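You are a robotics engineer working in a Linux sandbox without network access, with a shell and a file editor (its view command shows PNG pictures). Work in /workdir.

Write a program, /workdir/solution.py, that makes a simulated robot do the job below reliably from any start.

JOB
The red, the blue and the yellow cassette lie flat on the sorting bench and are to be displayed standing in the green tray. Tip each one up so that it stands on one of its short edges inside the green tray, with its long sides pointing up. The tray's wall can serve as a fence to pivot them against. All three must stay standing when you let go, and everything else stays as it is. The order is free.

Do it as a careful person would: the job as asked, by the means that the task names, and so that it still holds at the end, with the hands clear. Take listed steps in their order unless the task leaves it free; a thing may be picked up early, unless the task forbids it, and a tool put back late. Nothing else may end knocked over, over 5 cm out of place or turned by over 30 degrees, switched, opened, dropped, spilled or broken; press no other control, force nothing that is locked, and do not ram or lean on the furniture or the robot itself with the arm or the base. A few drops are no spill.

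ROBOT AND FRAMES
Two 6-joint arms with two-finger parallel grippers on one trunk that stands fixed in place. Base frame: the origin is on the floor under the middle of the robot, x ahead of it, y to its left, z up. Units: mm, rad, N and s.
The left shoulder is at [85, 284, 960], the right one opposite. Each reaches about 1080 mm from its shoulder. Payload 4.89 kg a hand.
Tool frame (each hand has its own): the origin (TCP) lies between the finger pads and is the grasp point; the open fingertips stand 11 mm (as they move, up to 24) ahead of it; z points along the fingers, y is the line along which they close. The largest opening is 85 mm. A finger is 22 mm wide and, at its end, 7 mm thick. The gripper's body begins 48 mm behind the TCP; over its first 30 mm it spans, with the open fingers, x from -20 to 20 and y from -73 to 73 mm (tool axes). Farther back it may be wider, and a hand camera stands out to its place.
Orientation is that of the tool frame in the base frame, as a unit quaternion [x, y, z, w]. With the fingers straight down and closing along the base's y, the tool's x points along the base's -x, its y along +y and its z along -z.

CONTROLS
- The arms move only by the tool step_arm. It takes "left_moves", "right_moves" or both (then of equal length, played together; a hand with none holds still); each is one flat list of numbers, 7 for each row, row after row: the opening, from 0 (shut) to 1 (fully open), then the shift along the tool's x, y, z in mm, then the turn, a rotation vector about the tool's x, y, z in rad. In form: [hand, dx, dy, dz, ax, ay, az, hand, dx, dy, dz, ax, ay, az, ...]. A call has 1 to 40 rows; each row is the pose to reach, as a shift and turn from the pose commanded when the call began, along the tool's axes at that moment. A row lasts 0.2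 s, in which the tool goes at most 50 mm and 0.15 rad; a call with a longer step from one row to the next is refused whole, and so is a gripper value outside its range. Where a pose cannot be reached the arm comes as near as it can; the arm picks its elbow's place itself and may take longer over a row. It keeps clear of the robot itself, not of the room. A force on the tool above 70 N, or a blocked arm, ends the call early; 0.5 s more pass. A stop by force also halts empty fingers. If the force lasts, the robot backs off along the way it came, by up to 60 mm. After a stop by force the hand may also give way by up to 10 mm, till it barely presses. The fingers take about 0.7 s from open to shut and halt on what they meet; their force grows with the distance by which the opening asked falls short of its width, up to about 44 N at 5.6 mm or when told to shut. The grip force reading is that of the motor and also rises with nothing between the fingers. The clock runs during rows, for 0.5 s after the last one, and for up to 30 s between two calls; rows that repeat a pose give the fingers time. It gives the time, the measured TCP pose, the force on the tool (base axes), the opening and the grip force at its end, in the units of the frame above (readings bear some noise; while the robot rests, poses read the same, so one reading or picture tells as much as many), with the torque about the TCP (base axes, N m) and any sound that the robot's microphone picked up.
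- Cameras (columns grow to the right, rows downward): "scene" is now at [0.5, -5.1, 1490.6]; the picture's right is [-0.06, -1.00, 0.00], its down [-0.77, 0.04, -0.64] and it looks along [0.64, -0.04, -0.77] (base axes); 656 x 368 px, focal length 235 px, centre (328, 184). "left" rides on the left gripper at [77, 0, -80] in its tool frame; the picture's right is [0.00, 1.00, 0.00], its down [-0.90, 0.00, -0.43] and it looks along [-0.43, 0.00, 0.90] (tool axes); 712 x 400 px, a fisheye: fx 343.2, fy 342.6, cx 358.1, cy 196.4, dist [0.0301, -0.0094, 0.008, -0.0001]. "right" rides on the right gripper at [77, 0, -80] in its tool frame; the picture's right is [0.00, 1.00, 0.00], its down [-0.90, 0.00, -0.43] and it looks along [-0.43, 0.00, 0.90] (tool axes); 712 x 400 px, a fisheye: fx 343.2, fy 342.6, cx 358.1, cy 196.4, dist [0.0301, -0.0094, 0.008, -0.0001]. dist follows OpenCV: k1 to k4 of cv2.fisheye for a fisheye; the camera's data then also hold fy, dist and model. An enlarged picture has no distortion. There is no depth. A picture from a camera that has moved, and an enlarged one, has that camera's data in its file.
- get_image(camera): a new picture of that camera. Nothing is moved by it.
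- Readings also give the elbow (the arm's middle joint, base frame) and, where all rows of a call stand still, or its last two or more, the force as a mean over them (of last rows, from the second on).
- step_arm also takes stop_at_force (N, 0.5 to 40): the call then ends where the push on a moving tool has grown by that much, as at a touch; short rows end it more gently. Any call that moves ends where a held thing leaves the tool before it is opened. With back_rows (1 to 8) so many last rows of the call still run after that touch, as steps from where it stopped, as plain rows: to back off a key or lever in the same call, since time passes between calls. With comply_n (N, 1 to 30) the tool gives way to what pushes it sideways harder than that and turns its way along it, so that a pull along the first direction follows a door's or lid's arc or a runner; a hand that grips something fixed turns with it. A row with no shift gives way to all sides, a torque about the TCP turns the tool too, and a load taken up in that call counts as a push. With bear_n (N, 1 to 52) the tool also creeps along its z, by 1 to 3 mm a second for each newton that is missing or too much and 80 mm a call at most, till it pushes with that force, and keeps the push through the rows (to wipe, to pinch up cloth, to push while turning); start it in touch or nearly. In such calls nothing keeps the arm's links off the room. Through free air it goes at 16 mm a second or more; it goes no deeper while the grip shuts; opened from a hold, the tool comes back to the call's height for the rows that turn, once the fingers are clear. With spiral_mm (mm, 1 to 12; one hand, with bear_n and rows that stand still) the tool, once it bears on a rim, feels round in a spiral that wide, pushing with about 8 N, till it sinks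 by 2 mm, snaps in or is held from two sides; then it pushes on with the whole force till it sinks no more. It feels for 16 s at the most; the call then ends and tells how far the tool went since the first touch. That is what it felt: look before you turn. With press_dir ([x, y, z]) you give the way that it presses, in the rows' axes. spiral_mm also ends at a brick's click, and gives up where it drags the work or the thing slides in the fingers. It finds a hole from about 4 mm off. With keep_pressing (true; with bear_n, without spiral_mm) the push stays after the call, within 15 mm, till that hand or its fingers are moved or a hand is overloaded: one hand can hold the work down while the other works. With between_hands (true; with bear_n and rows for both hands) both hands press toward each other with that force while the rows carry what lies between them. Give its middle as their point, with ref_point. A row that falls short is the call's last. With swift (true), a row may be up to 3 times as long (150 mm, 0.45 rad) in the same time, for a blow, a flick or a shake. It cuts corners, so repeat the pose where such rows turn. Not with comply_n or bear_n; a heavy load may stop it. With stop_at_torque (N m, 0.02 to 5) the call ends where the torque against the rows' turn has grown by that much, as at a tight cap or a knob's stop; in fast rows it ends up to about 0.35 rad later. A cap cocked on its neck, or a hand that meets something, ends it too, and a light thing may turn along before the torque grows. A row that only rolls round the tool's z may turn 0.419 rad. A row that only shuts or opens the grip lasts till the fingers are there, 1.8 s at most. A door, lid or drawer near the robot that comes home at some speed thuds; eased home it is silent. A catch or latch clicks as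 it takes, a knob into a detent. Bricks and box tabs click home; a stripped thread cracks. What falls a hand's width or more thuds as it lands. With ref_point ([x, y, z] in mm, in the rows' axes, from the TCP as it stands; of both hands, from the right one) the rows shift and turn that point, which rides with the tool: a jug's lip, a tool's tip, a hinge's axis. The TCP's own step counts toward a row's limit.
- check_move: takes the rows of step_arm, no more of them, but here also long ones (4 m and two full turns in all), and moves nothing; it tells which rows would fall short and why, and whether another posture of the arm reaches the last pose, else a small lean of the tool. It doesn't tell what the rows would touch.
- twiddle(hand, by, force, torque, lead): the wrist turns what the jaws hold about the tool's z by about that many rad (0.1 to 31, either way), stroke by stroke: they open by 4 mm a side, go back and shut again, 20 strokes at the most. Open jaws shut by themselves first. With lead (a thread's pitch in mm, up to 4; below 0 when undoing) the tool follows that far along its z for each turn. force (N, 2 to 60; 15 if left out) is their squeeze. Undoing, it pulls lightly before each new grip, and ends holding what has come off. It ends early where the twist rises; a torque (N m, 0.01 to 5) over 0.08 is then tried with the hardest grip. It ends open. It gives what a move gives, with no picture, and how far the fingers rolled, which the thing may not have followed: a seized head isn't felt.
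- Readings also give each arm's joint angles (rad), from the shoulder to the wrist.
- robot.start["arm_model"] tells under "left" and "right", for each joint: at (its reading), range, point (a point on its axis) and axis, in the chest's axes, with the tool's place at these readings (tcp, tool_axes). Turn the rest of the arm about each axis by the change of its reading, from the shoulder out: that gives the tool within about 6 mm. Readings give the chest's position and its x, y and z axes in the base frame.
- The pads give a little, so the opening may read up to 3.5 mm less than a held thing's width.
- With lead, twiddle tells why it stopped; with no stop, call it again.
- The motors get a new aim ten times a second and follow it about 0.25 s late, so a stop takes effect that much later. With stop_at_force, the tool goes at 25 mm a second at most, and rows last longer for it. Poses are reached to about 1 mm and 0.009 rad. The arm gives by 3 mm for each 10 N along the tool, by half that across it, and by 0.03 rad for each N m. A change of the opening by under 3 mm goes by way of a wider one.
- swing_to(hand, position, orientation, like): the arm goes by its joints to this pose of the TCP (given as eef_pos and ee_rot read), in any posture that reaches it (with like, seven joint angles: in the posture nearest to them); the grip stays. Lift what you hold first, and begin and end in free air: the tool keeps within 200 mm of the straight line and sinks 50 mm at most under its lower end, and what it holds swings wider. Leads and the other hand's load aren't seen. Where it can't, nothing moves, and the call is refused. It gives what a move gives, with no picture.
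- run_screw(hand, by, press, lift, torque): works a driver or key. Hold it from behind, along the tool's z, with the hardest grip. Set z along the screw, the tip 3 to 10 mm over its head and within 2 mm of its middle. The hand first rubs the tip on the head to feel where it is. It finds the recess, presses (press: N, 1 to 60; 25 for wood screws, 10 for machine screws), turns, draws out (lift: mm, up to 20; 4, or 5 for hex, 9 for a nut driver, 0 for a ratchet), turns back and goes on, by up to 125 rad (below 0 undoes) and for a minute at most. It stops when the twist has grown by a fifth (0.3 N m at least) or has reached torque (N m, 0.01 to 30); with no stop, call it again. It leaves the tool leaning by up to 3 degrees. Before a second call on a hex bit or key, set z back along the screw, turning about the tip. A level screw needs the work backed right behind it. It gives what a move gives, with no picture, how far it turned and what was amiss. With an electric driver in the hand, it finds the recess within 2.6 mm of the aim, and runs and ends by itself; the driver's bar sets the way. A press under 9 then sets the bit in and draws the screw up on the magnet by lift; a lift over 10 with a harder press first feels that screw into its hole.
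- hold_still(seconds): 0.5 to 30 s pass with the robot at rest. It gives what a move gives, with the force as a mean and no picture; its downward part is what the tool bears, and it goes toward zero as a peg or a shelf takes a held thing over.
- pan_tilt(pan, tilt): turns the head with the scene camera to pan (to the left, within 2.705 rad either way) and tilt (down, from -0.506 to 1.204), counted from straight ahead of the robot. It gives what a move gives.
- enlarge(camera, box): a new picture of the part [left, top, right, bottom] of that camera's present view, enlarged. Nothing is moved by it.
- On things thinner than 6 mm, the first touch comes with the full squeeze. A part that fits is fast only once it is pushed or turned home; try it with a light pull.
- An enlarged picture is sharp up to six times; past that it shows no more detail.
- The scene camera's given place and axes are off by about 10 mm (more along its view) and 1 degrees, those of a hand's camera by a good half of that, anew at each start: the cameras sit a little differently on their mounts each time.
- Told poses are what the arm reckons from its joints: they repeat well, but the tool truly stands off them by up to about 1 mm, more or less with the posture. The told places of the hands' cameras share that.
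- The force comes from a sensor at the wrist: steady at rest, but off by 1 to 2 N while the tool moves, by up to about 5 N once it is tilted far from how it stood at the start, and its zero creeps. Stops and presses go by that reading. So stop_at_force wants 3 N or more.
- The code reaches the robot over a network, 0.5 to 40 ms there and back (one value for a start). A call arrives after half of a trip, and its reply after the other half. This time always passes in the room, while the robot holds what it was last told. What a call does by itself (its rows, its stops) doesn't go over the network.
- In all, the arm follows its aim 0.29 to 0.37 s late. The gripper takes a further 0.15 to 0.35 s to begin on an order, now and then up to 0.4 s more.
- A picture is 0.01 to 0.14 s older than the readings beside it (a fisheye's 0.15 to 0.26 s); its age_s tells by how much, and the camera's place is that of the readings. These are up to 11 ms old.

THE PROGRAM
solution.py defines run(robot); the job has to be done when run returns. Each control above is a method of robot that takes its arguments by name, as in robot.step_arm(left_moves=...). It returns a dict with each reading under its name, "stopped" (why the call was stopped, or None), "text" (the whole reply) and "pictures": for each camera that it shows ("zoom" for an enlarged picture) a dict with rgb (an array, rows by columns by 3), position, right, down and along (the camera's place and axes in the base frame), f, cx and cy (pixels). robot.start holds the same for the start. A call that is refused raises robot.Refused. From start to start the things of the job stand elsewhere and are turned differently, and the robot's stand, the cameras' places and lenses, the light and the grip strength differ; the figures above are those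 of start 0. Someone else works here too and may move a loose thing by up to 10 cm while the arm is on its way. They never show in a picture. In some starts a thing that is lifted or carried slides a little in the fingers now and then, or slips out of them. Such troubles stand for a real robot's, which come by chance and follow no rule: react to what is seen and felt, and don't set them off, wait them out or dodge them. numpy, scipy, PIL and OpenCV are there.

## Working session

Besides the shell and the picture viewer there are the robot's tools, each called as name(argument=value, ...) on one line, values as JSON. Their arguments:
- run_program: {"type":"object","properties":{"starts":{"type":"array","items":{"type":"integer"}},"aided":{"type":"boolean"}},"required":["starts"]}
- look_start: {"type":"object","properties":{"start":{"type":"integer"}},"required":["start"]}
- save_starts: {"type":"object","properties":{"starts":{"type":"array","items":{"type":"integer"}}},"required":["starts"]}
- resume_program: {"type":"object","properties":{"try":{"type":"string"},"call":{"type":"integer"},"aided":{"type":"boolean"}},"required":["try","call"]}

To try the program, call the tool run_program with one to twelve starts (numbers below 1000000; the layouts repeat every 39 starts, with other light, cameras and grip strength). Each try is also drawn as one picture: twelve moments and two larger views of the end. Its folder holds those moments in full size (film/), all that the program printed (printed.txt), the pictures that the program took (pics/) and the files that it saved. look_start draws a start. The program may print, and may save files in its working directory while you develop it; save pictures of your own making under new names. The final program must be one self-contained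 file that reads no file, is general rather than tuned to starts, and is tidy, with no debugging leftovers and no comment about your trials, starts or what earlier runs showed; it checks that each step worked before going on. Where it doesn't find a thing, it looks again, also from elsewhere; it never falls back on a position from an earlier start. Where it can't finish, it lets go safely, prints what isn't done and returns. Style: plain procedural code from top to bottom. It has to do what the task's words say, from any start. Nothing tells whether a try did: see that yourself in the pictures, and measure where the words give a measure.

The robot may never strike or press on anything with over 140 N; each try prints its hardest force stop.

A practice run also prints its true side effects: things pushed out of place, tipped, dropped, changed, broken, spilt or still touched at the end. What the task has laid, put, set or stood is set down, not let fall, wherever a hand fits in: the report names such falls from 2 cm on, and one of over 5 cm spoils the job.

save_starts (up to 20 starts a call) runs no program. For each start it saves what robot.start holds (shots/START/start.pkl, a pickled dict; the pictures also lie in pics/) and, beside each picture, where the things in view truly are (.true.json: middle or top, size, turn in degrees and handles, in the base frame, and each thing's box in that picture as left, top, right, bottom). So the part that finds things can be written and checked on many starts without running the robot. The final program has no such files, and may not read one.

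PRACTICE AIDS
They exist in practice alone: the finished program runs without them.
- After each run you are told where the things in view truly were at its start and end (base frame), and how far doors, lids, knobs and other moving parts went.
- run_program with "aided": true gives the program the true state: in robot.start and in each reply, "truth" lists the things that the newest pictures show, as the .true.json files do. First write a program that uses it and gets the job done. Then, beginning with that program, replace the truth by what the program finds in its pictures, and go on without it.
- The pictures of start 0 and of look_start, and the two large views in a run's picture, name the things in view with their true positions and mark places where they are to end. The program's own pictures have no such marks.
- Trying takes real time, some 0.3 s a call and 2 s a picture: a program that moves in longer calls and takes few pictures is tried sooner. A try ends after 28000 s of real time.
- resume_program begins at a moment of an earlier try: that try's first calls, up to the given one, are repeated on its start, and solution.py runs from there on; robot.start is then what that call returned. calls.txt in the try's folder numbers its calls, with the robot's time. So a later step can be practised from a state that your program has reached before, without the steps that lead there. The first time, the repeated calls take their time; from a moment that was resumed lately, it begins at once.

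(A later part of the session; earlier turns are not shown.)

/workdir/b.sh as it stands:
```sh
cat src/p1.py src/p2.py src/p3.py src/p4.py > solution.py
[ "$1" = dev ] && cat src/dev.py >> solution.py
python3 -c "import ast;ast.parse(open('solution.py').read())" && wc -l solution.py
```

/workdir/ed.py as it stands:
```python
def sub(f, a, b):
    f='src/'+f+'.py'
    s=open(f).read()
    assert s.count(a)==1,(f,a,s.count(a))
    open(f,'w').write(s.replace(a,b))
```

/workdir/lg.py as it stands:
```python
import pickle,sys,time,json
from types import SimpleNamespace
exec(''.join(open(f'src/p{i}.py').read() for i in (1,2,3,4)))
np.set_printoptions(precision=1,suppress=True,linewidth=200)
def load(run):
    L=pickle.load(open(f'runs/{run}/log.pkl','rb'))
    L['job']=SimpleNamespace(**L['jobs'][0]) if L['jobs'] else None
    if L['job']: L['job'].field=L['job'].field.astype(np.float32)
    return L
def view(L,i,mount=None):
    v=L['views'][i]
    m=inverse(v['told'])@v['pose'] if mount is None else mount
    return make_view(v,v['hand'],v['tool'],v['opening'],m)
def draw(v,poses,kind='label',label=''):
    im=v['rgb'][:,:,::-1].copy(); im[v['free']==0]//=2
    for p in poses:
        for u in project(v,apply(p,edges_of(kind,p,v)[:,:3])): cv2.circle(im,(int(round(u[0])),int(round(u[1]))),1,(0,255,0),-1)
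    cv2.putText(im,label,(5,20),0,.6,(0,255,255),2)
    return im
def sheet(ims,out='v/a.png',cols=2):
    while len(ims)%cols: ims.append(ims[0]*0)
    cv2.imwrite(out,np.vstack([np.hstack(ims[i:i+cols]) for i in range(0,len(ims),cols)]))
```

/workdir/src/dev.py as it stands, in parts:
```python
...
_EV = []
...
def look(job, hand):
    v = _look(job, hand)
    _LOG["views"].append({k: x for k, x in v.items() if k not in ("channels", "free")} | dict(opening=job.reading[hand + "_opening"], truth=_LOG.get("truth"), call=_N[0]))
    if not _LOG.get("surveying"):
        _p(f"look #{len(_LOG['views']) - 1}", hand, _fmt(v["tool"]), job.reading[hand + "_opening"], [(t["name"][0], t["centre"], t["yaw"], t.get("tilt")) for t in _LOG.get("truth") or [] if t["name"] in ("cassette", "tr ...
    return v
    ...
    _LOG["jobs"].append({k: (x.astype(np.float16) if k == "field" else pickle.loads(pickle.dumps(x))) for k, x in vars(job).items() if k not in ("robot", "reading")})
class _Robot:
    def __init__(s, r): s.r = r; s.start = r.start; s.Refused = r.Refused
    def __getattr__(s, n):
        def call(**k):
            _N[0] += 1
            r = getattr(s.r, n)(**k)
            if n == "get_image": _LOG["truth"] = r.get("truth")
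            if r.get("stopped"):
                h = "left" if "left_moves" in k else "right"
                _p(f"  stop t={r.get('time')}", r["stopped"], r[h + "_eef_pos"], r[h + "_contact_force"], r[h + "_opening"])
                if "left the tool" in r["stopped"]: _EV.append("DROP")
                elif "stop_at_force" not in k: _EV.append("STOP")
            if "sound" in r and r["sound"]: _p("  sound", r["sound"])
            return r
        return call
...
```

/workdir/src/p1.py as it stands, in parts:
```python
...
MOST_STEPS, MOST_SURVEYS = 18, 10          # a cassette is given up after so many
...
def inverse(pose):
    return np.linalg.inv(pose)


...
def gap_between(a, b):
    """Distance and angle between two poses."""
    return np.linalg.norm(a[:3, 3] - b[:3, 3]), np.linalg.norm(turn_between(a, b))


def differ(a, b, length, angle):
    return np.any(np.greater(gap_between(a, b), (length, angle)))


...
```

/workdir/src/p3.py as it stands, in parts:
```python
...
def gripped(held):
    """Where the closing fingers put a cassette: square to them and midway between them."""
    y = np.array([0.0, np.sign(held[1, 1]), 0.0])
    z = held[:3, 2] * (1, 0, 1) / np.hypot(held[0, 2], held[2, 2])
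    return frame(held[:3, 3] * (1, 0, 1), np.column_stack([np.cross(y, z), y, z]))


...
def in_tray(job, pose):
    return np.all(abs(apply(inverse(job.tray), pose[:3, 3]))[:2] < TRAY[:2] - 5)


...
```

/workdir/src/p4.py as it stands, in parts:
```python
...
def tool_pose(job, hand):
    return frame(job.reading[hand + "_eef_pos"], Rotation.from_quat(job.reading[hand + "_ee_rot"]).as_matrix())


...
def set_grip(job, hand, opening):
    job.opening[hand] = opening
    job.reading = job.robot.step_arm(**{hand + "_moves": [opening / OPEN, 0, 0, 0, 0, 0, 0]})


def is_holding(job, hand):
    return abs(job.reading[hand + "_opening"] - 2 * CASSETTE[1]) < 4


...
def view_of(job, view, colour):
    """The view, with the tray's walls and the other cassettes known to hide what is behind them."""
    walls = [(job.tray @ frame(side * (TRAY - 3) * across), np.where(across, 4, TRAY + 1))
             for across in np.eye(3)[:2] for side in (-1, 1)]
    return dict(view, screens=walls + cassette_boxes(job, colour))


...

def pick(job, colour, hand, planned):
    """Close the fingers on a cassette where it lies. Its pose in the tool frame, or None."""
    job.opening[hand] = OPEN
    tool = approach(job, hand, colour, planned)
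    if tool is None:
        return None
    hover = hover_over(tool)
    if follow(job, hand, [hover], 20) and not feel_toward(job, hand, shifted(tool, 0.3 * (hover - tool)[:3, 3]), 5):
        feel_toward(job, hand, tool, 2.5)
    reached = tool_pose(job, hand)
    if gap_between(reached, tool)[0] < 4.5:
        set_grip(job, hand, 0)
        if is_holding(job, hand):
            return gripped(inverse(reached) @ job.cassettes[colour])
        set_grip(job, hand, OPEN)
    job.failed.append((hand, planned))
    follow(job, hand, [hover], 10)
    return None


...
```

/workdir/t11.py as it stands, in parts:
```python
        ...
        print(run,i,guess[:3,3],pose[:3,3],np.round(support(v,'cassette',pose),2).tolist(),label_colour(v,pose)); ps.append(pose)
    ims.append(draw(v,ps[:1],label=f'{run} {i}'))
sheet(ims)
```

```bash
cd /workdir; for r in 023_start75 023_start39 023_start73 023_start41; do echo == $r; grep -E "stop|approach|find_near|pick |plan_grasp" runs/$r/log.txt | grep -B7 -A4 "pick .*-> None" | cut -c1-210 | head -32; done; for r in 023_start74 023_start77; do echo == $r; grep -B5 -A3 "left the tool" runs/$r/log.txt | cut -c1-250; grep "survey {" runs/$r/log.txt | cut -c1-260; done
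```

```text
== 023_start75
[140] pick  blue right <829.2,-313.4,821.8 yaw109 xz45.0 zz-0.71> -> <9.9,-0.0,31.9 yaw180 xz-44.9 zz-0.71>
[149]   stop t=175.2 stopped in row 11 (right hand): the force on the tool changed by as much as was asked; the commanded pose now lies on the row's line, as far along as the tool got [766.6, -23.2, 885.8] [0.7
[154] find_near   blue -> <782.8,-24.4,853.8 yaw14 xz89.5 zz0.01>
[154] plan_grasp  red -> (left,<672.3,311.1,821.8 yaw176 xz45.0 zz-0.71>,26.0)
[161] find_near   red -> <646.0,312.9,805.2 yaw176 xz-0.2 zz1.00>
[161] approach  left red <672.3,311.1,821.8 yaw176 xz45.0 zz-0.71> -> <674.9,310.7,821.8 yaw176 xz45.0 zz-0.71>
[167]   stop t=197.3 stopped in row 8 (left hand): the force on the tool changed by as much as was asked; the commanded pose now lies on the row's line, as far along as the tool got [676.1, 310.6, 827.7] [2.2, 
[169] pick  red left <672.3,311.1,821.8 yaw176 xz45.0 zz-0.71> -> None
[169] plan_grasp  red -> (left,<681.9,310.2,821.8 yaw176 xz45.0 zz-0.71>,26.0)
[172] find_near   red -> <677.7,381.5,804.6 yaw-9 xz0.4 zz1.00>
[172] approach  left red <681.9,310.2,821.8 yaw176 xz45.0 zz-0.71> -> None
[172] pick  red left <681.9,310.2,821.8 yaw176 xz45.0 zz-0.71> -> None
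[172] plan_grasp  red -> (left,<649.0,385.8,821.8 yaw-9 xz45.0 zz-0.71>,26.0)
[179] find_near   red -> <675.9,383.5,804.7 yaw-8 xz-0.7 zz1.00>
[179] approach  left red <649.0,385.8,821.8 yaw-9 xz45.0 zz-0.71> -> <647.3,387.8,821.8 yaw-8 xz45.0 zz-0.71>
[186] pick  red left <649.0,385.8,821.8 yaw-9 xz45.0 zz-0.71> -> <9.2,0.0,31.7 yaw0 xz45.1 zz-0.71>
== 023_start39
[96] pick  yellow right <906.2,-2.8,821.8 yaw97 xz45.0 zz-0.71> -> <9.3,0.0,31.6 yaw180 xz-44.9 zz-0.71>
[103]   stop t=107.7 stopped in row 12 (right hand): the force on the tool changed by as much as was asked; the commanded pose now lies on the row's line, as far along as the tool got [731.3, 65.4, 882.3] [1.0,
[108] find_near   yellow -> <744.6,71.7,851.8 yaw-140 xz89.7 zz-0.01>
[108] plan_grasp  blue -> (right,<730.1,-264.7,821.8 yaw27 xz45.0 zz-0.71>,25.7)
[113] find_near   blue -> <757.5,-252.1,806.9 yaw-153 xz1.0 zz1.00>
[113] approach  right blue <730.1,-264.7,821.8 yaw27 xz45.0 zz-0.71> -> <731.7,-265.3,821.8 yaw27 xz45.0 zz-0.71>
[119]   stop t=133.1 stopped in row 9 (right hand): the force on the tool changed by as much as was asked; the commanded pose now lies on the row's line, as far along as the tool got [730.6, -266.3, 826.9] [0.4
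[121] pick  blue right <730.1,-264.7,821.8 yaw27 xz45.0 zz-0.71> -> None
[121] plan_grasp  blue -> (right,<739.7,-261.2,821.8 yaw27 xz45.0 zz-0.71>,26.1)
[124] find_near   blue -> <788.6,-297.2,806.4 yaw-150 xz1.3 zz1.00>
[124] approach  right blue <739.7,-261.2,821.8 yaw27 xz45.0 zz-0.71> -> None
[124] pick  blue right <739.7,-261.2,821.8 yaw27 xz45.0 zz-0.71> -> None
[124] plan_grasp  blue -> (right,<763.5,-311.7,821.8 yaw30 xz45.0 zz-0.71>,27.0)
[127] find_near   blue -> <788.6,-297.3,806.7 yaw-150 xz0.8 zz1.00>
[127] approach  right blue <763.5,-311.7,821.8 yaw30 xz45.0 zz-0.71> -> <763.6,-311.9,821.8 yaw30 xz45.0 zz-0.71>
[134] pick  blue right <763.5,-311.7,821.8 yaw30 xz45.0 zz-0.71> -> <9.8,-0.0,31.7 yaw180 xz-45.0 zz-0.71>
== 023_start73
[114] pick  yellow right <975.8,-97.9,822.4 yaw65 xz30.0 zz-0.87> -> <12.5,0.0,25.5 yaw0 xz30.1 zz-0.87>
[123]   stop t=136.8 stopped in row 10 (right hand): the force on the tool changed by as much as was asked; the commanded pose now lies on the row's line, as far along as the tool got [829.2, 61.7, 880.1] [0.9,
[128] find_near   yellow -> <844.1,68.3,855.4 yaw-148 xz-89.7 zz0.01>
[128] plan_grasp  red -> (left,<869.5,220.5,822.4 yaw43 xz30.0 zz-0.87>,21.7)
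[135] find_near   red -> <885.3,236.3,805.6 yaw43 xz-0.8 zz1.00>
[135] approach  left red <869.5,220.5,822.4 yaw43 xz30.0 zz-0.87> -> <868.3,220.2,822.4 yaw43 xz30.0 zz-0.87>
[141]   stop t=161.1 stopped in row 10 (left hand): the force on the tool changed by as much as was asked; the commanded pose now lies on the row's line, as far along as the tool got [867.3, 219.9, 826.8] [-0.3
[143] pick  red left <869.5,220.5,822.4 yaw43 xz30.0 zz-0.87> -> None
[143] plan_grasp  red -> (left,<860.5,212.9,822.2 yaw43 xz40.0 zz-0.77>,7.0)
[148] find_near   red -> None
[151] find_near   red -> <821.1,268.7,805.7 yaw-145 xz-0.1 zz1.00>
[151] approach  left red <885.3,236.7,831.7 yaw-87 xz35.0 zz-0.82> -> None
== 023_start41
[100] pick  yellow left <932.8,-44.7,822.3 yaw7 xz25.0 zz-0.91> -> <12.9,0.0,23.8 yaw0 xz24.5 zz-0.91>
[109]   stop t=113.3 stopped in row 12 (left hand): the force on the tool changed by as much as was asked; the commanded pose now lies on the row's line, as far along as the tool got [792.1, -1.5, 876.7] [0.3, 
[114] find_near   yellow -> <807.3,0.3,852.8 yaw57 xz-89.9 zz-0.00>
[114] plan_grasp  blue -> (right,<822.3,-453.2,821.8 yaw104 xz45.0 zz-0.71>,26.3)
[121] find_near   blue -> <815.6,-425.2,807.9 yaw104 xz-0.3 zz1.00>
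[121] approach  right blue <822.3,-453.2,821.8 yaw104 xz45.0 zz-0.71> -> <822.6,-453.3,821.8 yaw104 xz45.0 zz-0.71>
[127]   stop t=135.2 stopped in row 6 (right hand): the force on the tool changed by as much as was asked; the commanded pose now lies on the row's line, as far along as the tool got [824.4, -455.7, 833.1] [-2.
[129] pick  blue right <822.3,-453.2,821.8 yaw104 xz45.0 zz-0.71> -> None
[129] plan_grasp  blue -> (right,<808.6,-397.1,821.8 yaw-76 xz45.0 zz-0.71>,27.0)
[136] find_near   blue -> <816.0,-424.5,805.9 yaw104 xz-0.5 zz1.00>
[136] approach  right blue <808.6,-397.1,821.8 yaw-76 xz45.0 zz-0.71> -> <809.0,-396.4,821.8 yaw-76 xz45.0 zz-0.71>
[143] pick  blue right <808.6,-397.1,821.8 yaw-76 xz45.0 zz-0.71> -> <9.6,-0.0,31.4 yaw180 xz-45.0 zz-0.71>
== 023_start74
[143] find_near   red -> <790.9,481.3,807.8 yaw11 xz-1.7 zz1.00>
[143] sight  red -> True
[143] approach  left red <811.1,484.6,822.3 yaw-169 xz25.0 zz-0.91> -> <812.1,485.6,822.3 yaw-169 xz25.0 zz-0.91>
[150] pick  red left <811.1,484.6,822.3 yaw-169 xz25.0 zz-0.91> -> <12.7,-0.0,24.0 yaw180 xz-25.1 zz-0.91>
[150]    carry room 23.0 cost 2.6 -0/2 15/2 30/2 45/2 60/2 75/2 90/24 90/24 90/24 90/24 90/24 90/24 90/49 90/74 90/74 90/74 90/49 90/49 90/74
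[152]   stop t=171.9 stopped in row 24 (left hand): the held thing left the tool; the commanded pose is now the measured one [751.9, 67.1, 921.9] [2.8, 4.2, 2.0] 0.0
[152] bring  red left <12.7,-0.0,24.0 yaw180 xz-25.1 zz-0.91> -> (None,<12.7,-0.0,24.0 yaw180 xz-25.1 zz-0.91>)
[154] survey from view 35
[237] look #61 right <915.4,-647.9,1070.7 yaw0 xz37.8 zz-0.79> 85.2 []
[84] survey {'yellow': '<985.5,-94.3,806.0 yaw30 xz0.0 zz1.00>', 'blue': '<716.9,-367.6,806.0 yaw-25 xz0.0 zz1.00>', 'red': '<789.9,480.3,806.0 yaw11 xz0.0 zz1.00>'} <787.3,58.4,825.0 yaw93 xz0.0 zz1.00> [array([ 1.7, -1.3,  3.5]), array([ 6.1, -2.6, -5. ])]
[261] survey {'yellow': '<840.8,95.9,854.0 yaw122 xz-90.0 zz0.00>', 'blue': '<716.9,-367.7,806.0 yaw-25 xz0.0 zz1.00>', 'red': '<751.8,248.3,850.0 yaw-153 xz-90.0 zz-0.00>'} <787.1,58.7,825.0 yaw93 xz0.0 zz1.00> [array([ 1.7, -1.3,  3.5]), array([ 6.1, -2.6, -
== 023_start77
[147] find_near   blue -> <704.7,-154.4,806.7 yaw31 xz-0.8 zz1.00>
[147] sight  blue -> True
[147] approach  right blue <677.7,-169.5,821.8 yaw31 xz45.0 zz-0.71> -> <679.9,-169.5,821.8 yaw31 xz45.0 zz-0.71>
[154] pick  blue right <677.7,-169.5,821.8 yaw31 xz45.0 zz-0.71> -> <9.0,-0.0,31.2 yaw0 xz44.8 zz-0.71>
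[154]    carry room 21.1 cost 4.3 0/2 15/2 30/2 45/2 60/2 75/24 90/24 90/49 90/74 90/49 90/49 90/74 90/102 90/132 90/132 90/132 90/102 90/74
[156]   stop t=174.7 stopped in row 9 (right hand): the held thing left the tool; the commanded pose is now the measured one [719.7, -143.8, 877.8] [-0.1, 0.6, 0.7] 0.0
[156] bring  blue right <9.0,-0.0,31.2 yaw0 xz44.8 zz-0.71> -> (None,<9.0,-0.0,31.2 yaw0 xz44.8 zz-0.71>)
[158] survey from view 35
[243] look #61 right <915.4,-648.2,1070.2 yaw1 xz37.4 zz-0.79> 85.1 []
[84] survey {'yellow': '<929.0,9.3,806.0 yaw-156 xz0.0 zz1.00>', 'red': '<707.2,237.4,806.0 yaw65 xz0.0 zz1.00>', 'blue': '<702.4,-154.4,806.0 yaw31 xz0.0 zz1.00>'} <696.4,55.0,825.0 yaw-1 xz0.0 zz1.00> [array([ 2. , -4.4, -4.6]), array([ 4.7, -7.7, -4.9])]
[247] survey {'yellow': '<771.1,90.1,854.0 yaw-139 xz90.0 zz-0.00>', 'red': '<697.7,17.4,854.0 yaw-78 xz90.0 zz0.00>', 'blue': '<709.2,-150.4,806.0 yaw31 xz0.0 zz1.00>'} <696.5,54.8,825.0 yaw-1 xz0.0 zz1.00> [array([ 2. , -4.4, -4.6]), array([ 4.7, -7.7, -4.9]
```

```bash
cd /workdir && python3 - <<'E'
from ed import sub
sub('p4','''def pick(job, colour, hand, planned):
''','''def grip_is_good(job, colour, hand, held):
    """True if the fingers hold a cassette and, unless it is in the tray's shade, it is seen to sit as planned."""
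    if not is_holding(job, hand) or in_tray(job, job.cassettes[colour]):
        return is_holding(job, hand)
    expected = tool_pose(job, hand) @ held
    seen, surety = refind(view_of(job, look(job, hand), colour), expected)
    return surety >= 1 and not differ(seen, expected, 12, 0.2) or job.steps[colour] > MOST_STEPS / 2


def pick(job, colour, hand, planned):
''')
sub('p4','''        set_grip(job, hand, 0)
        if is_holding(job, hand):
            return gripped(inverse(reached) @ job.cassettes[colour])
''','''        held = gripped(inverse(reached) @ job.cassettes[colour])
        set_grip(job, hand, 0)
        if grip_is_good(job, colour, hand, held):
            return held
''')
s=open('src/dev.py').read()
s=s.replace('''class _Robot:''','''_gg = grip_is_good
def grip_is_good(job, colour, hand, held):
    global refind
    keep = refind
    def logged(view, guess):
        r = keep(view, guess)
        _EV.append("(%.2f,%.0fmm,%.0fdeg)" % (r[1], gap_between(r[0], guess)[0], np.degrees(gap_between(r[0], guess)[1])))
        return r
    refind = logged
    r = _gg(job, colour, hand, held)
    refind = keep
    return r
class _Robot:''')
open('src/dev.py','w').write(s)
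E
sh b.sh dev
```

```text
1590 solution.py
```

run_program(starts=[42,43,44,46,47,49])

```text
start 42: the program ran to its end; ended at 204 s after 185 calls; force stops 0; side effects: none; picture: runs/024_start42/film.png
truly, at the start (base frame, mm): cassette middle [731.0, 230.0, 806.0], turned 164.0 degrees; sell tray top [733.0, 20.0, 804.0], turned 93.0 degrees; cassette middle [841.0, -190.0, 806.0], turned 100.0 degrees; cassette middle [1086.0, -161.0, 806.0], turned -164.0 degrees; battery middle [900.0, -390.0, 825.0], turned -33.0 degrees; tray middle [733.0, 20.0, 825.0], turned 93.0 degrees; battery tester contact slider middle [937.0, -275.0, 837.0], slid to 0.0 (shut 0.0, open 13.0); battery middle [900.0, -426.0, 825.0], turned -56.0 degrees; battery middle [900.0, -462.0, 825.0], turned -47.0 degrees; battery middle [940.0, -390.0, 825.0], turned -71.0 degrees; battery tester middle [960.0, -240.0, 825.0], turned -90.0 degrees; battery middle [940.0, -426.0, 825.0], turned -59.0 degrees; battery middle [940.0, -462.0, 825.0], turned -23.0 degrees; cassette rewinder lid middle [977.0, 170.0, 879.0], turned to -0.0 degrees (shut 0.0, open 100.0)
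truly, at the end (base frame, mm): cassette middle [678.0, 53.0, 854.0], turned 123.0 degrees; sell tray top [733.0, 20.0, 804.0], turned 93.0 degrees; cassette middle [717.0, -18.0, 854.0], turned 123.0 degrees; cassette middle [785.0, 59.0, 854.0], turned 123.0 degrees
truly, parts that move: battery tester contact slider slides from 0 (shut) to 13 (open) mm: 0 at the start, 0 to 0 on the way, 0 at the end; cassette rewinder lid turns from 0 (shut) to 100 (open) degrees: -0 at the start, -0 to -0 on the way, -0 at the end; hinged disc case lid turns from 0 (shut) to 120 (open) degrees: -0 at the start, -0 to -0 on the way, -0 at the end; disc cleaner crank turns from 0 (shut) to 360 (open) degrees: 0 at the start, 0 to 0 on the way, 0 at the end; disc cleaner lid turns from 0 (shut) to 100 (open) degrees: -0 at the start, -0 to -0 on the way, -0 at the end; cassette rewinder crank turns from 0 (shut) to 360 (open) degrees: 0 at the start, 0 to 0 on the way, 0 at the end; mantel clock winding key turns from 0 (shut) to 360 (open) degrees: 0 at the start, 0 to 0 on the way, 0 at the end; music box lid turns from 0 (shut) to 100 (open) degrees: -0 at the start, -0 to -0 on the way, -0 at the end
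survey3 slide-y (1.56,1mm,1deg) pick-y set (1.22,1mm,1deg) pick-b noheld set (1.29,1mm,0deg) pick-r noheld set

start 43: the program ran to its end; ended at 244 s after 207 calls; force stops 0; side effects: none; picture: runs/024_start43/film.png
truly, at the start (base frame, mm): cassette middle [757.0, 188.0, 806.0], turned -132.0 degrees; sell tray top [735.0, -28.0, 804.0], turned 9.0 degrees; cassette middle [777.0, -397.0, 806.0], turned 111.0 degrees; cassette middle [1073.0, -217.0, 806.0], turned -121.0 degrees; tray middle [735.0, -28.0, 825.0], turned 9.0 degrees
truly, at the end (base frame, mm): cassette middle [676.0, -2.0, 854.0], turned 6.0 degrees; sell tray top [735.0, -28.0, 804.0], turned 9.0 degrees; cassette middle [739.0, -65.0, 854.0], turned -71.0 degrees; cassette middle [780.0, 15.0, 854.0], turned -71.0 degrees
truly, parts that move: disc cleaner lid turns from 0 (shut) to 100 (open) degrees: -0 at the start, -0 to -0 on the way, -0 at the end; disc cleaner crank turns from 0 (shut) to 360 (open) degrees: 0 at the start, 0 to 0 on the way, 0 at the end; hinged disc case lid turns from 0 (shut) to 120 (open) degrees: -0 at the start, -0 to -0 on the way, -0 at the end; cassette rewinder lid turns from 0 (shut) to 100 (open) degrees: -0 at the start, -0 to -0 on the way, -0 at the end; cassette rewinder crank turns from 0 (shut) to 360 (open) degrees: 0 at the start, 0 to 0 on the way, 0 at the end; mantel clock winding key turns from 0 (shut) to 360 (open) degrees: 0 at the start, 0 to 0 on the way, 0 at the end; music box lid turns from 0 (shut) to 100 (open) degrees: -0 at the start, -0 to -0 on the way, -0 at the end; music box crank turns from 0 (shut) to 360 (open) degrees: 0 at the start, 0 to 0 on the way, 0 at the end
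survey3 slide-y slide-y (1.61,1mm,1deg) pick-y set (1.30,2mm,1deg) pick-b set (1.09,1mm,0deg) pick-r noheld set

start 44: the program ran to its end; ended at 235 s after 194 calls; force stops 0; side effects: none; picture: runs/024_start44/film.png
truly, at the start (base frame, mm): cassette middle [714.0, 373.0, 806.0], turned 65.0 degrees; sell tray top [705.0, 6.0, 804.0], turned 61.0 degrees; cassette middle [728.0, -375.0, 806.0], turned -112.0 degrees; cassette middle [987.0, -35.0, 806.0], turned 176.0 degrees; tray middle [705.0, 6.0, 825.0], turned 61.0 degrees; hinged disc case lid middle [934.0, 380.0, 809.0], turned to -0.0 degrees (shut 0.0, open 120.0); hinged disc case middle [935.0, 380.0, 804.0], turned -90.0 degrees
truly, at the end (base frame, mm): cassette middle [674.0, 66.0, 854.0], turned -32.0 degrees; sell tray top [705.0, 6.0, 804.0], turned 61.0 degrees; cassette middle [687.0, -23.0, 854.0], turned 141.0 degrees; cassette middle [770.0, 12.0, 854.0], turned 141.0 degrees
truly, parts that move: hinged disc case lid turns from 0 (shut) to 120 (open) degrees: -0 at the start, -0 to -0 on the way, -0 at the end; disc cleaner lid turns from 0 (shut) to 100 (open) degrees: -0 at the start, -0 to -0 on the way, -0 at the end; disc cleaner crank turns from 0 (shut) to 360 (open) degrees: 0 at the start, 0 to 0 on the way, 0 at the end; cassette rewinder lid turns from 0 (shut) to 100 (open) degrees: -0 at the start, -0 to -0 on the way, -0 at the end; cassette rewinder crank turns from 0 (shut) to 360 (open) degrees: 0 at the start, 0 to 0 on the way, 0 at the end; music box lid turns from 0 (shut) to 100 (open) degrees: -0 at the start, -0 to -0 on the way, -0 at the end; music box crank turns from 0 (shut) to 360 (open) degrees: 0 at the start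, 0 to 0 on the way, 0 at the end; battery tester contact slider slides from 0 (shut) to 13 (open) mm: 0 at the start, 0 to 0 on the way, 0 at the end
survey3 slide-y (1.59,2mm,1deg) pick-y set NOPICK-b (1.33,1mm,1deg) pick-b set (1.41,1mm,1deg) pick-r noheld set

start 46: the program ran to its end; ended at 226 s after 194 calls; force stops 0; side effects: none; picture: runs/024_start46/film.png
truly, at the start (base frame, mm): cassette middle [713.0, 492.0, 806.0], turned 148.0 degrees; sell tray top [702.0, 26.0, 804.0], turned -155.0 degrees; cassette middle [761.0, -211.0, 806.0], turned 180.0 degrees; cassette middle [921.0, -23.0, 806.0], turned -83.0 degrees; tray middle [702.0, 26.0, 825.0], turned -155.0 degrees
truly, at the end (base frame, mm): cassette middle [638.0, 37.0, 854.0], turned 32.0 degrees; sell tray top [702.0, 26.0, 804.0], turned -155.0 degrees; cassette middle [698.0, -15.0, 854.0], turned 3.0 degrees; cassette middle [736.0, 81.0, 854.0], turned 3.0 degrees
truly, parts that move: hinged disc case lid turns from 0 (shut) to 120 (open) degrees: -0 at the start, -0 to -0 on the way, -0 at the end; disc cleaner crank turns from 0 (shut) to 360 (open) degrees: 0 at the start, 0 to 0 on the way, 0 at the end; disc cleaner lid turns from 0 (shut) to 100 (open) degrees: -0 at the start, -0 to -0 on the way, -0 at the end; cassette rewinder lid turns from 0 (shut) to 100 (open) degrees: -0 at the start, -0 to -0 on the way, -0 at the end; cassette rewinder crank turns from 0 (shut) to 360 (open) degrees: 0 at the start, 0 to 0 on the way, 0 at the end; battery tester contact slider slides from 0 (shut) to 13 (open) mm: 0 at the start, 0 to 0 on the way, 0 at the end; music box lid turns from 0 (shut) to 100 (open) degrees: -0 at the start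, -0 to -0 on the way, -0 at the end; music box crank turns from 0 (shut) to 360 (open) degrees: 0 at the start, 0 to 0 on the way, 0 at the end
survey3 (0.10,2mm,2deg) NOPICK-y NOPICK-y (1.40,2mm,2deg) pick-y set (1.50,1mm,1deg) pick-b noheld set (1.20,2mm,1deg) pick-r noheld set

start 47: the program ran to its end; ended at 215 s after 189 calls; force stops 0; side effects: none; picture: runs/024_start47/film.png
truly, at the start (base frame, mm): cassette middle [735.0, 254.0, 806.0], turned -91.0 degrees; sell tray top [681.0, 51.0, 804.0], turned -94.0 degrees; cassette middle [815.0, -282.0, 806.0], turned -12.0 degrees; cassette middle [1072.0, -113.0, 806.0], turned -154.0 degrees; tray middle [681.0, 51.0, 825.0], turned -94.0 degrees
truly, at the end (base frame, mm): cassette middle [630.0, 92.0, 854.0], turned -176.0 degrees; sell tray top [681.0, 51.0, 804.0], turned -94.0 degrees; cassette middle [676.0, 16.0, 854.0], turned -19.0 degrees; cassette middle [738.0, 85.0, 854.0], turned 161.0 degrees
truly, parts that move: hinged disc case lid turns from 0 (shut) to 120 (open) degrees: -0 at the start, -0 to -0 on the way, -0 at the end; disc cleaner crank turns from 0 (shut) to 360 (open) degrees: 0 at the start, 0 to 0 on the way, 0 at the end; disc cleaner lid turns from 0 (shut) to 100 (open) degrees: -0 at the start, -0 to -0 on the way, -0 at the end; cassette rewinder lid turns from 0 (shut) to 100 (open) degrees: -0 at the start, -0 to -0 on the way, -0 at the end; cassette rewinder crank turns from 0 (shut) to 360 (open) degrees: 0 at the start, 0 to 0 on the way, 0 at the end; mantel clock winding key turns from 0 (shut) to 360 (open) degrees: 0 at the start, 0 to 0 on the way, 0 at the end; battery tester contact slider slides from 0 (shut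) to 13 (open) mm: 0 at the start, 0 to 0 on the way, 0 at the end; music box lid turns from 0 (shut) to 100 (open) degrees: -0 at the start, -0 to -0 on the way, -0 at the end
survey3 slide-y (1.53,1mm,0deg) pick-y set (1.47,1mm,2deg) pick-b set (1.13,0mm,1deg) pick-r noheld set

start 49: the program ran to its end; ended at 246 s after 201 calls; force stops 0; side effects: none; picture: runs/024_start49/film.png
truly, at the start (base frame, mm): cassette middle [768.0, 471.0, 806.0], turned 145.0 degrees; sell tray top [771.0, -151.0, 804.0], turned -93.0 degrees; cassette middle [686.0, -355.0, 806.0], turned 102.0 degrees; cassette middle [950.0, -141.0, 806.0], turned 7.0 degrees; tray middle [771.0, -151.0, 825.0], turned -93.0 degrees
truly, at the end (base frame, mm): cassette middle [772.0, -187.0, 854.0], turned 85.0 degrees; sell tray top [771.0, -151.0, 804.0], turned -93.0 degrees; cassette middle [718.0, -112.0, 854.0], turned -9.0 degrees; cassette middle [826.0, -118.0, 854.0], turned -95.0 degrees
truly, parts that move: disc cleaner lid turns from 0 (shut) to 100 (open) degrees: -0 at the start, -0 to -0 on the way, -0 at the end; disc cleaner crank turns from 0 (shut) to 360 (open) degrees: 0 at the start, 0 to 0 on the way, 0 at the end; hinged disc case lid turns from 0 (shut) to 120 (open) degrees: -0 at the start, -0 to -0 on the way, -0 at the end; cassette rewinder lid turns from 0 (shut) to 100 (open) degrees: -0 at the start, -0 to -0 on the way, -0 at the end; cassette rewinder crank turns from 0 (shut) to 360 (open) degrees: 0 at the start, 0 to 0 on the way, 0 at the end; music box lid turns from 0 (shut) to 100 (open) degrees: -0 at the start, -0 to -0 on the way, -0 at the end; music box crank turns from 0 (shut) to 360 (open) degrees: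 0 at the start, 0 to 0 on the way, 0 at the end; battery tester contact slider slides from 0 (shut) to 13 (open) mm: 0 at the start, 0 to 0 on the way, 0 at the end
survey3 slide-y slide-y (1.56,1mm,1deg) pick-y set (1.29,1mm,0deg) pick-r set (1.32,1mm,1deg) pick-b noheld set
```

```bash
cd /workdir; grep -E "look|find_near|pick " runs/024_start46/log.txt | head -12 | cut -c1-160; grep -E "look|find_near|pick " runs/024_start43/log.txt | tail -16 | cut -c1-140; cat > t37.py <<'E'
from lg import *
ims=[]
for run,idx in ((a.split(':')[0],a.split(':')[1]) for a in sys.argv[1:]):
    L=load(run)
    for i in map(int,idx.split(',')):
        im=L['views'][i]['rgb'][:,:,::-1].copy(); cv2.putText(im,f'{run} {i}',(5,20),0,.6,(0,255,255),2); ims.append(im)
sheet(ims)
E
python3 t37.py 024_start46:26,27,28,30
```

```text
[89] look #26 right <926.6,-69.8,884.1 yaw97 xz44.9 zz-0.71> 85.2 []
[89] find_near   yellow -> <920.2,-22.5,806.9 yaw-83 xz0.3 zz1.00>
[97] look #27 right <924.0,-50.8,822.0 yaw97 xz45.3 zz-0.70> 64.0 []
[100] pick  yellow right <924.2,-51.9,821.8 yaw97 xz45.0 zz-0.71> -> None
[103] look #28 right <924.6,-60.0,884.7 yaw98 xz44.7 zz-0.71> 85.2 []
[103] find_near   yellow -> <927.7,-97.3,807.5 yaw-85 xz-1.1 zz1.00>
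[103] pick  yellow right <922.8,-42.3,821.8 yaw97 xz45.0 zz-0.71> -> None
[110] look #29 left <925.3,-58.7,884.7 yaw-85 xz44.9 zz-0.71> 85.2 []
[110] find_near   yellow -> <927.1,-97.0,808.6 yaw-85 xz-0.4 zz1.00>
[118] look #30 left <925.8,-76.9,821.8 yaw-86 xz44.8 zz-0.71> 64.0 []
[118] pick  yellow left <926.0,-77.4,821.8 yaw-85 xz45.0 zz-0.71> -> <3.5,0.0,25.6 yaw0 xz44.8 zz-0.71>
[121] look #31 left <722.1,70.7,944.3 yaw-140 xz-44.9 zz-0.71> 64.0 []
[179] look #40 left <787.7,222.1,884.2 yaw-132 xz44.9 zz-0.71> 85.3 []
[179] find_near   red -> <757.6,187.7,806.6 yaw-132 xz-0.3 zz1.00>
[187] look #41 left <776.9,209.2,821.8 yaw-132 xz44.8 zz-0.71> 64.0 []
[187] pick  red left <775.3,208.4,821.8 yaw-132 xz45.0 zz-0.71> -> <9.4,0.0,31.4 yaw0 xz44.8 zz-0.71>
[190] look #42 left <659.4,-3.5,952.8 yaw-171 xz-45.2 zz-0.70> 64.0 []
[195] look #43 left <661.2,-4.6,887.1 yaw-171 xz-43.4 zz-0.73> 64.0 []
[199] look #44 left <643.9,-7.1,950.2 yaw-171 xz-43.4 zz-0.73> 85.3 []
[199] find_near   red -> <674.8,-4.0,853.7 yaw132 xz-89.7 zz0.00>
[200] look #45 left <643.9,-7.1,950.2 yaw-171 xz-43.4 zz-0.73> 85.3 []
[200] find_near   red -> <674.8,-3.9,853.6 yaw138 xz-89.5 zz0.00>
[201] look #46 left <643.9,-7.1,950.2 yaw-171 xz-43.4 zz-0.73> 85.3 []
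[201] find_near   yellow -> None
[204] look #47 left <638.0,14.2,1042.8 yaw-180 xz-34.4 zz-0.82> 85.3 []
[204] find_near   yellow -> <781.2,13.1,850.8 yaw173 xz-89.1 zz0.01>
[205] look #48 left <638.0,14.2,1042.8 yaw-180 xz-34.4 zz-0.82> 85.3 []
[205] find_near   blue -> <739.7,-68.0,851.5 yaw178 xz-89.2 zz0.01>
```

View /workdir/v/a.png

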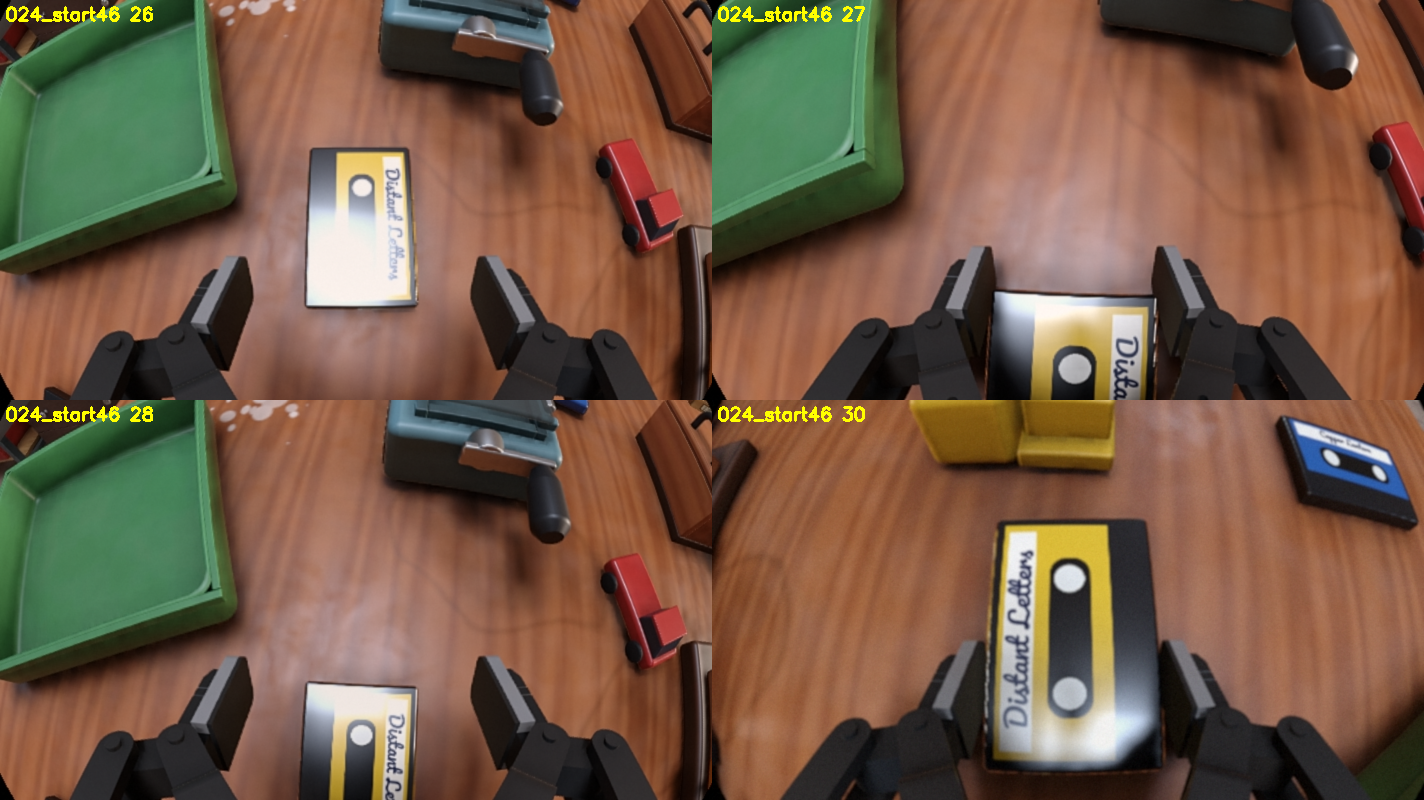

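```bash
cd /workdir && python3 - <<'E'
from ed import sub
sub('p4','''    return surety >= 1 and not differ(seen, expected, 12, 0.2) or job.steps[colour] > MOST_STEPS / 2
''','''    return surety > 0.8 and not differ(seen, expected, 12, 0.2) or job.steps[colour] > MOST_STEPS / 2
''')
E
sh b.sh; cp solution.py final_a.py; sh b.sh dev; (echo "SEED=0"; cat x7.py) >> solution.py
```

```text
1468 solution.py
1590 solution.py
```

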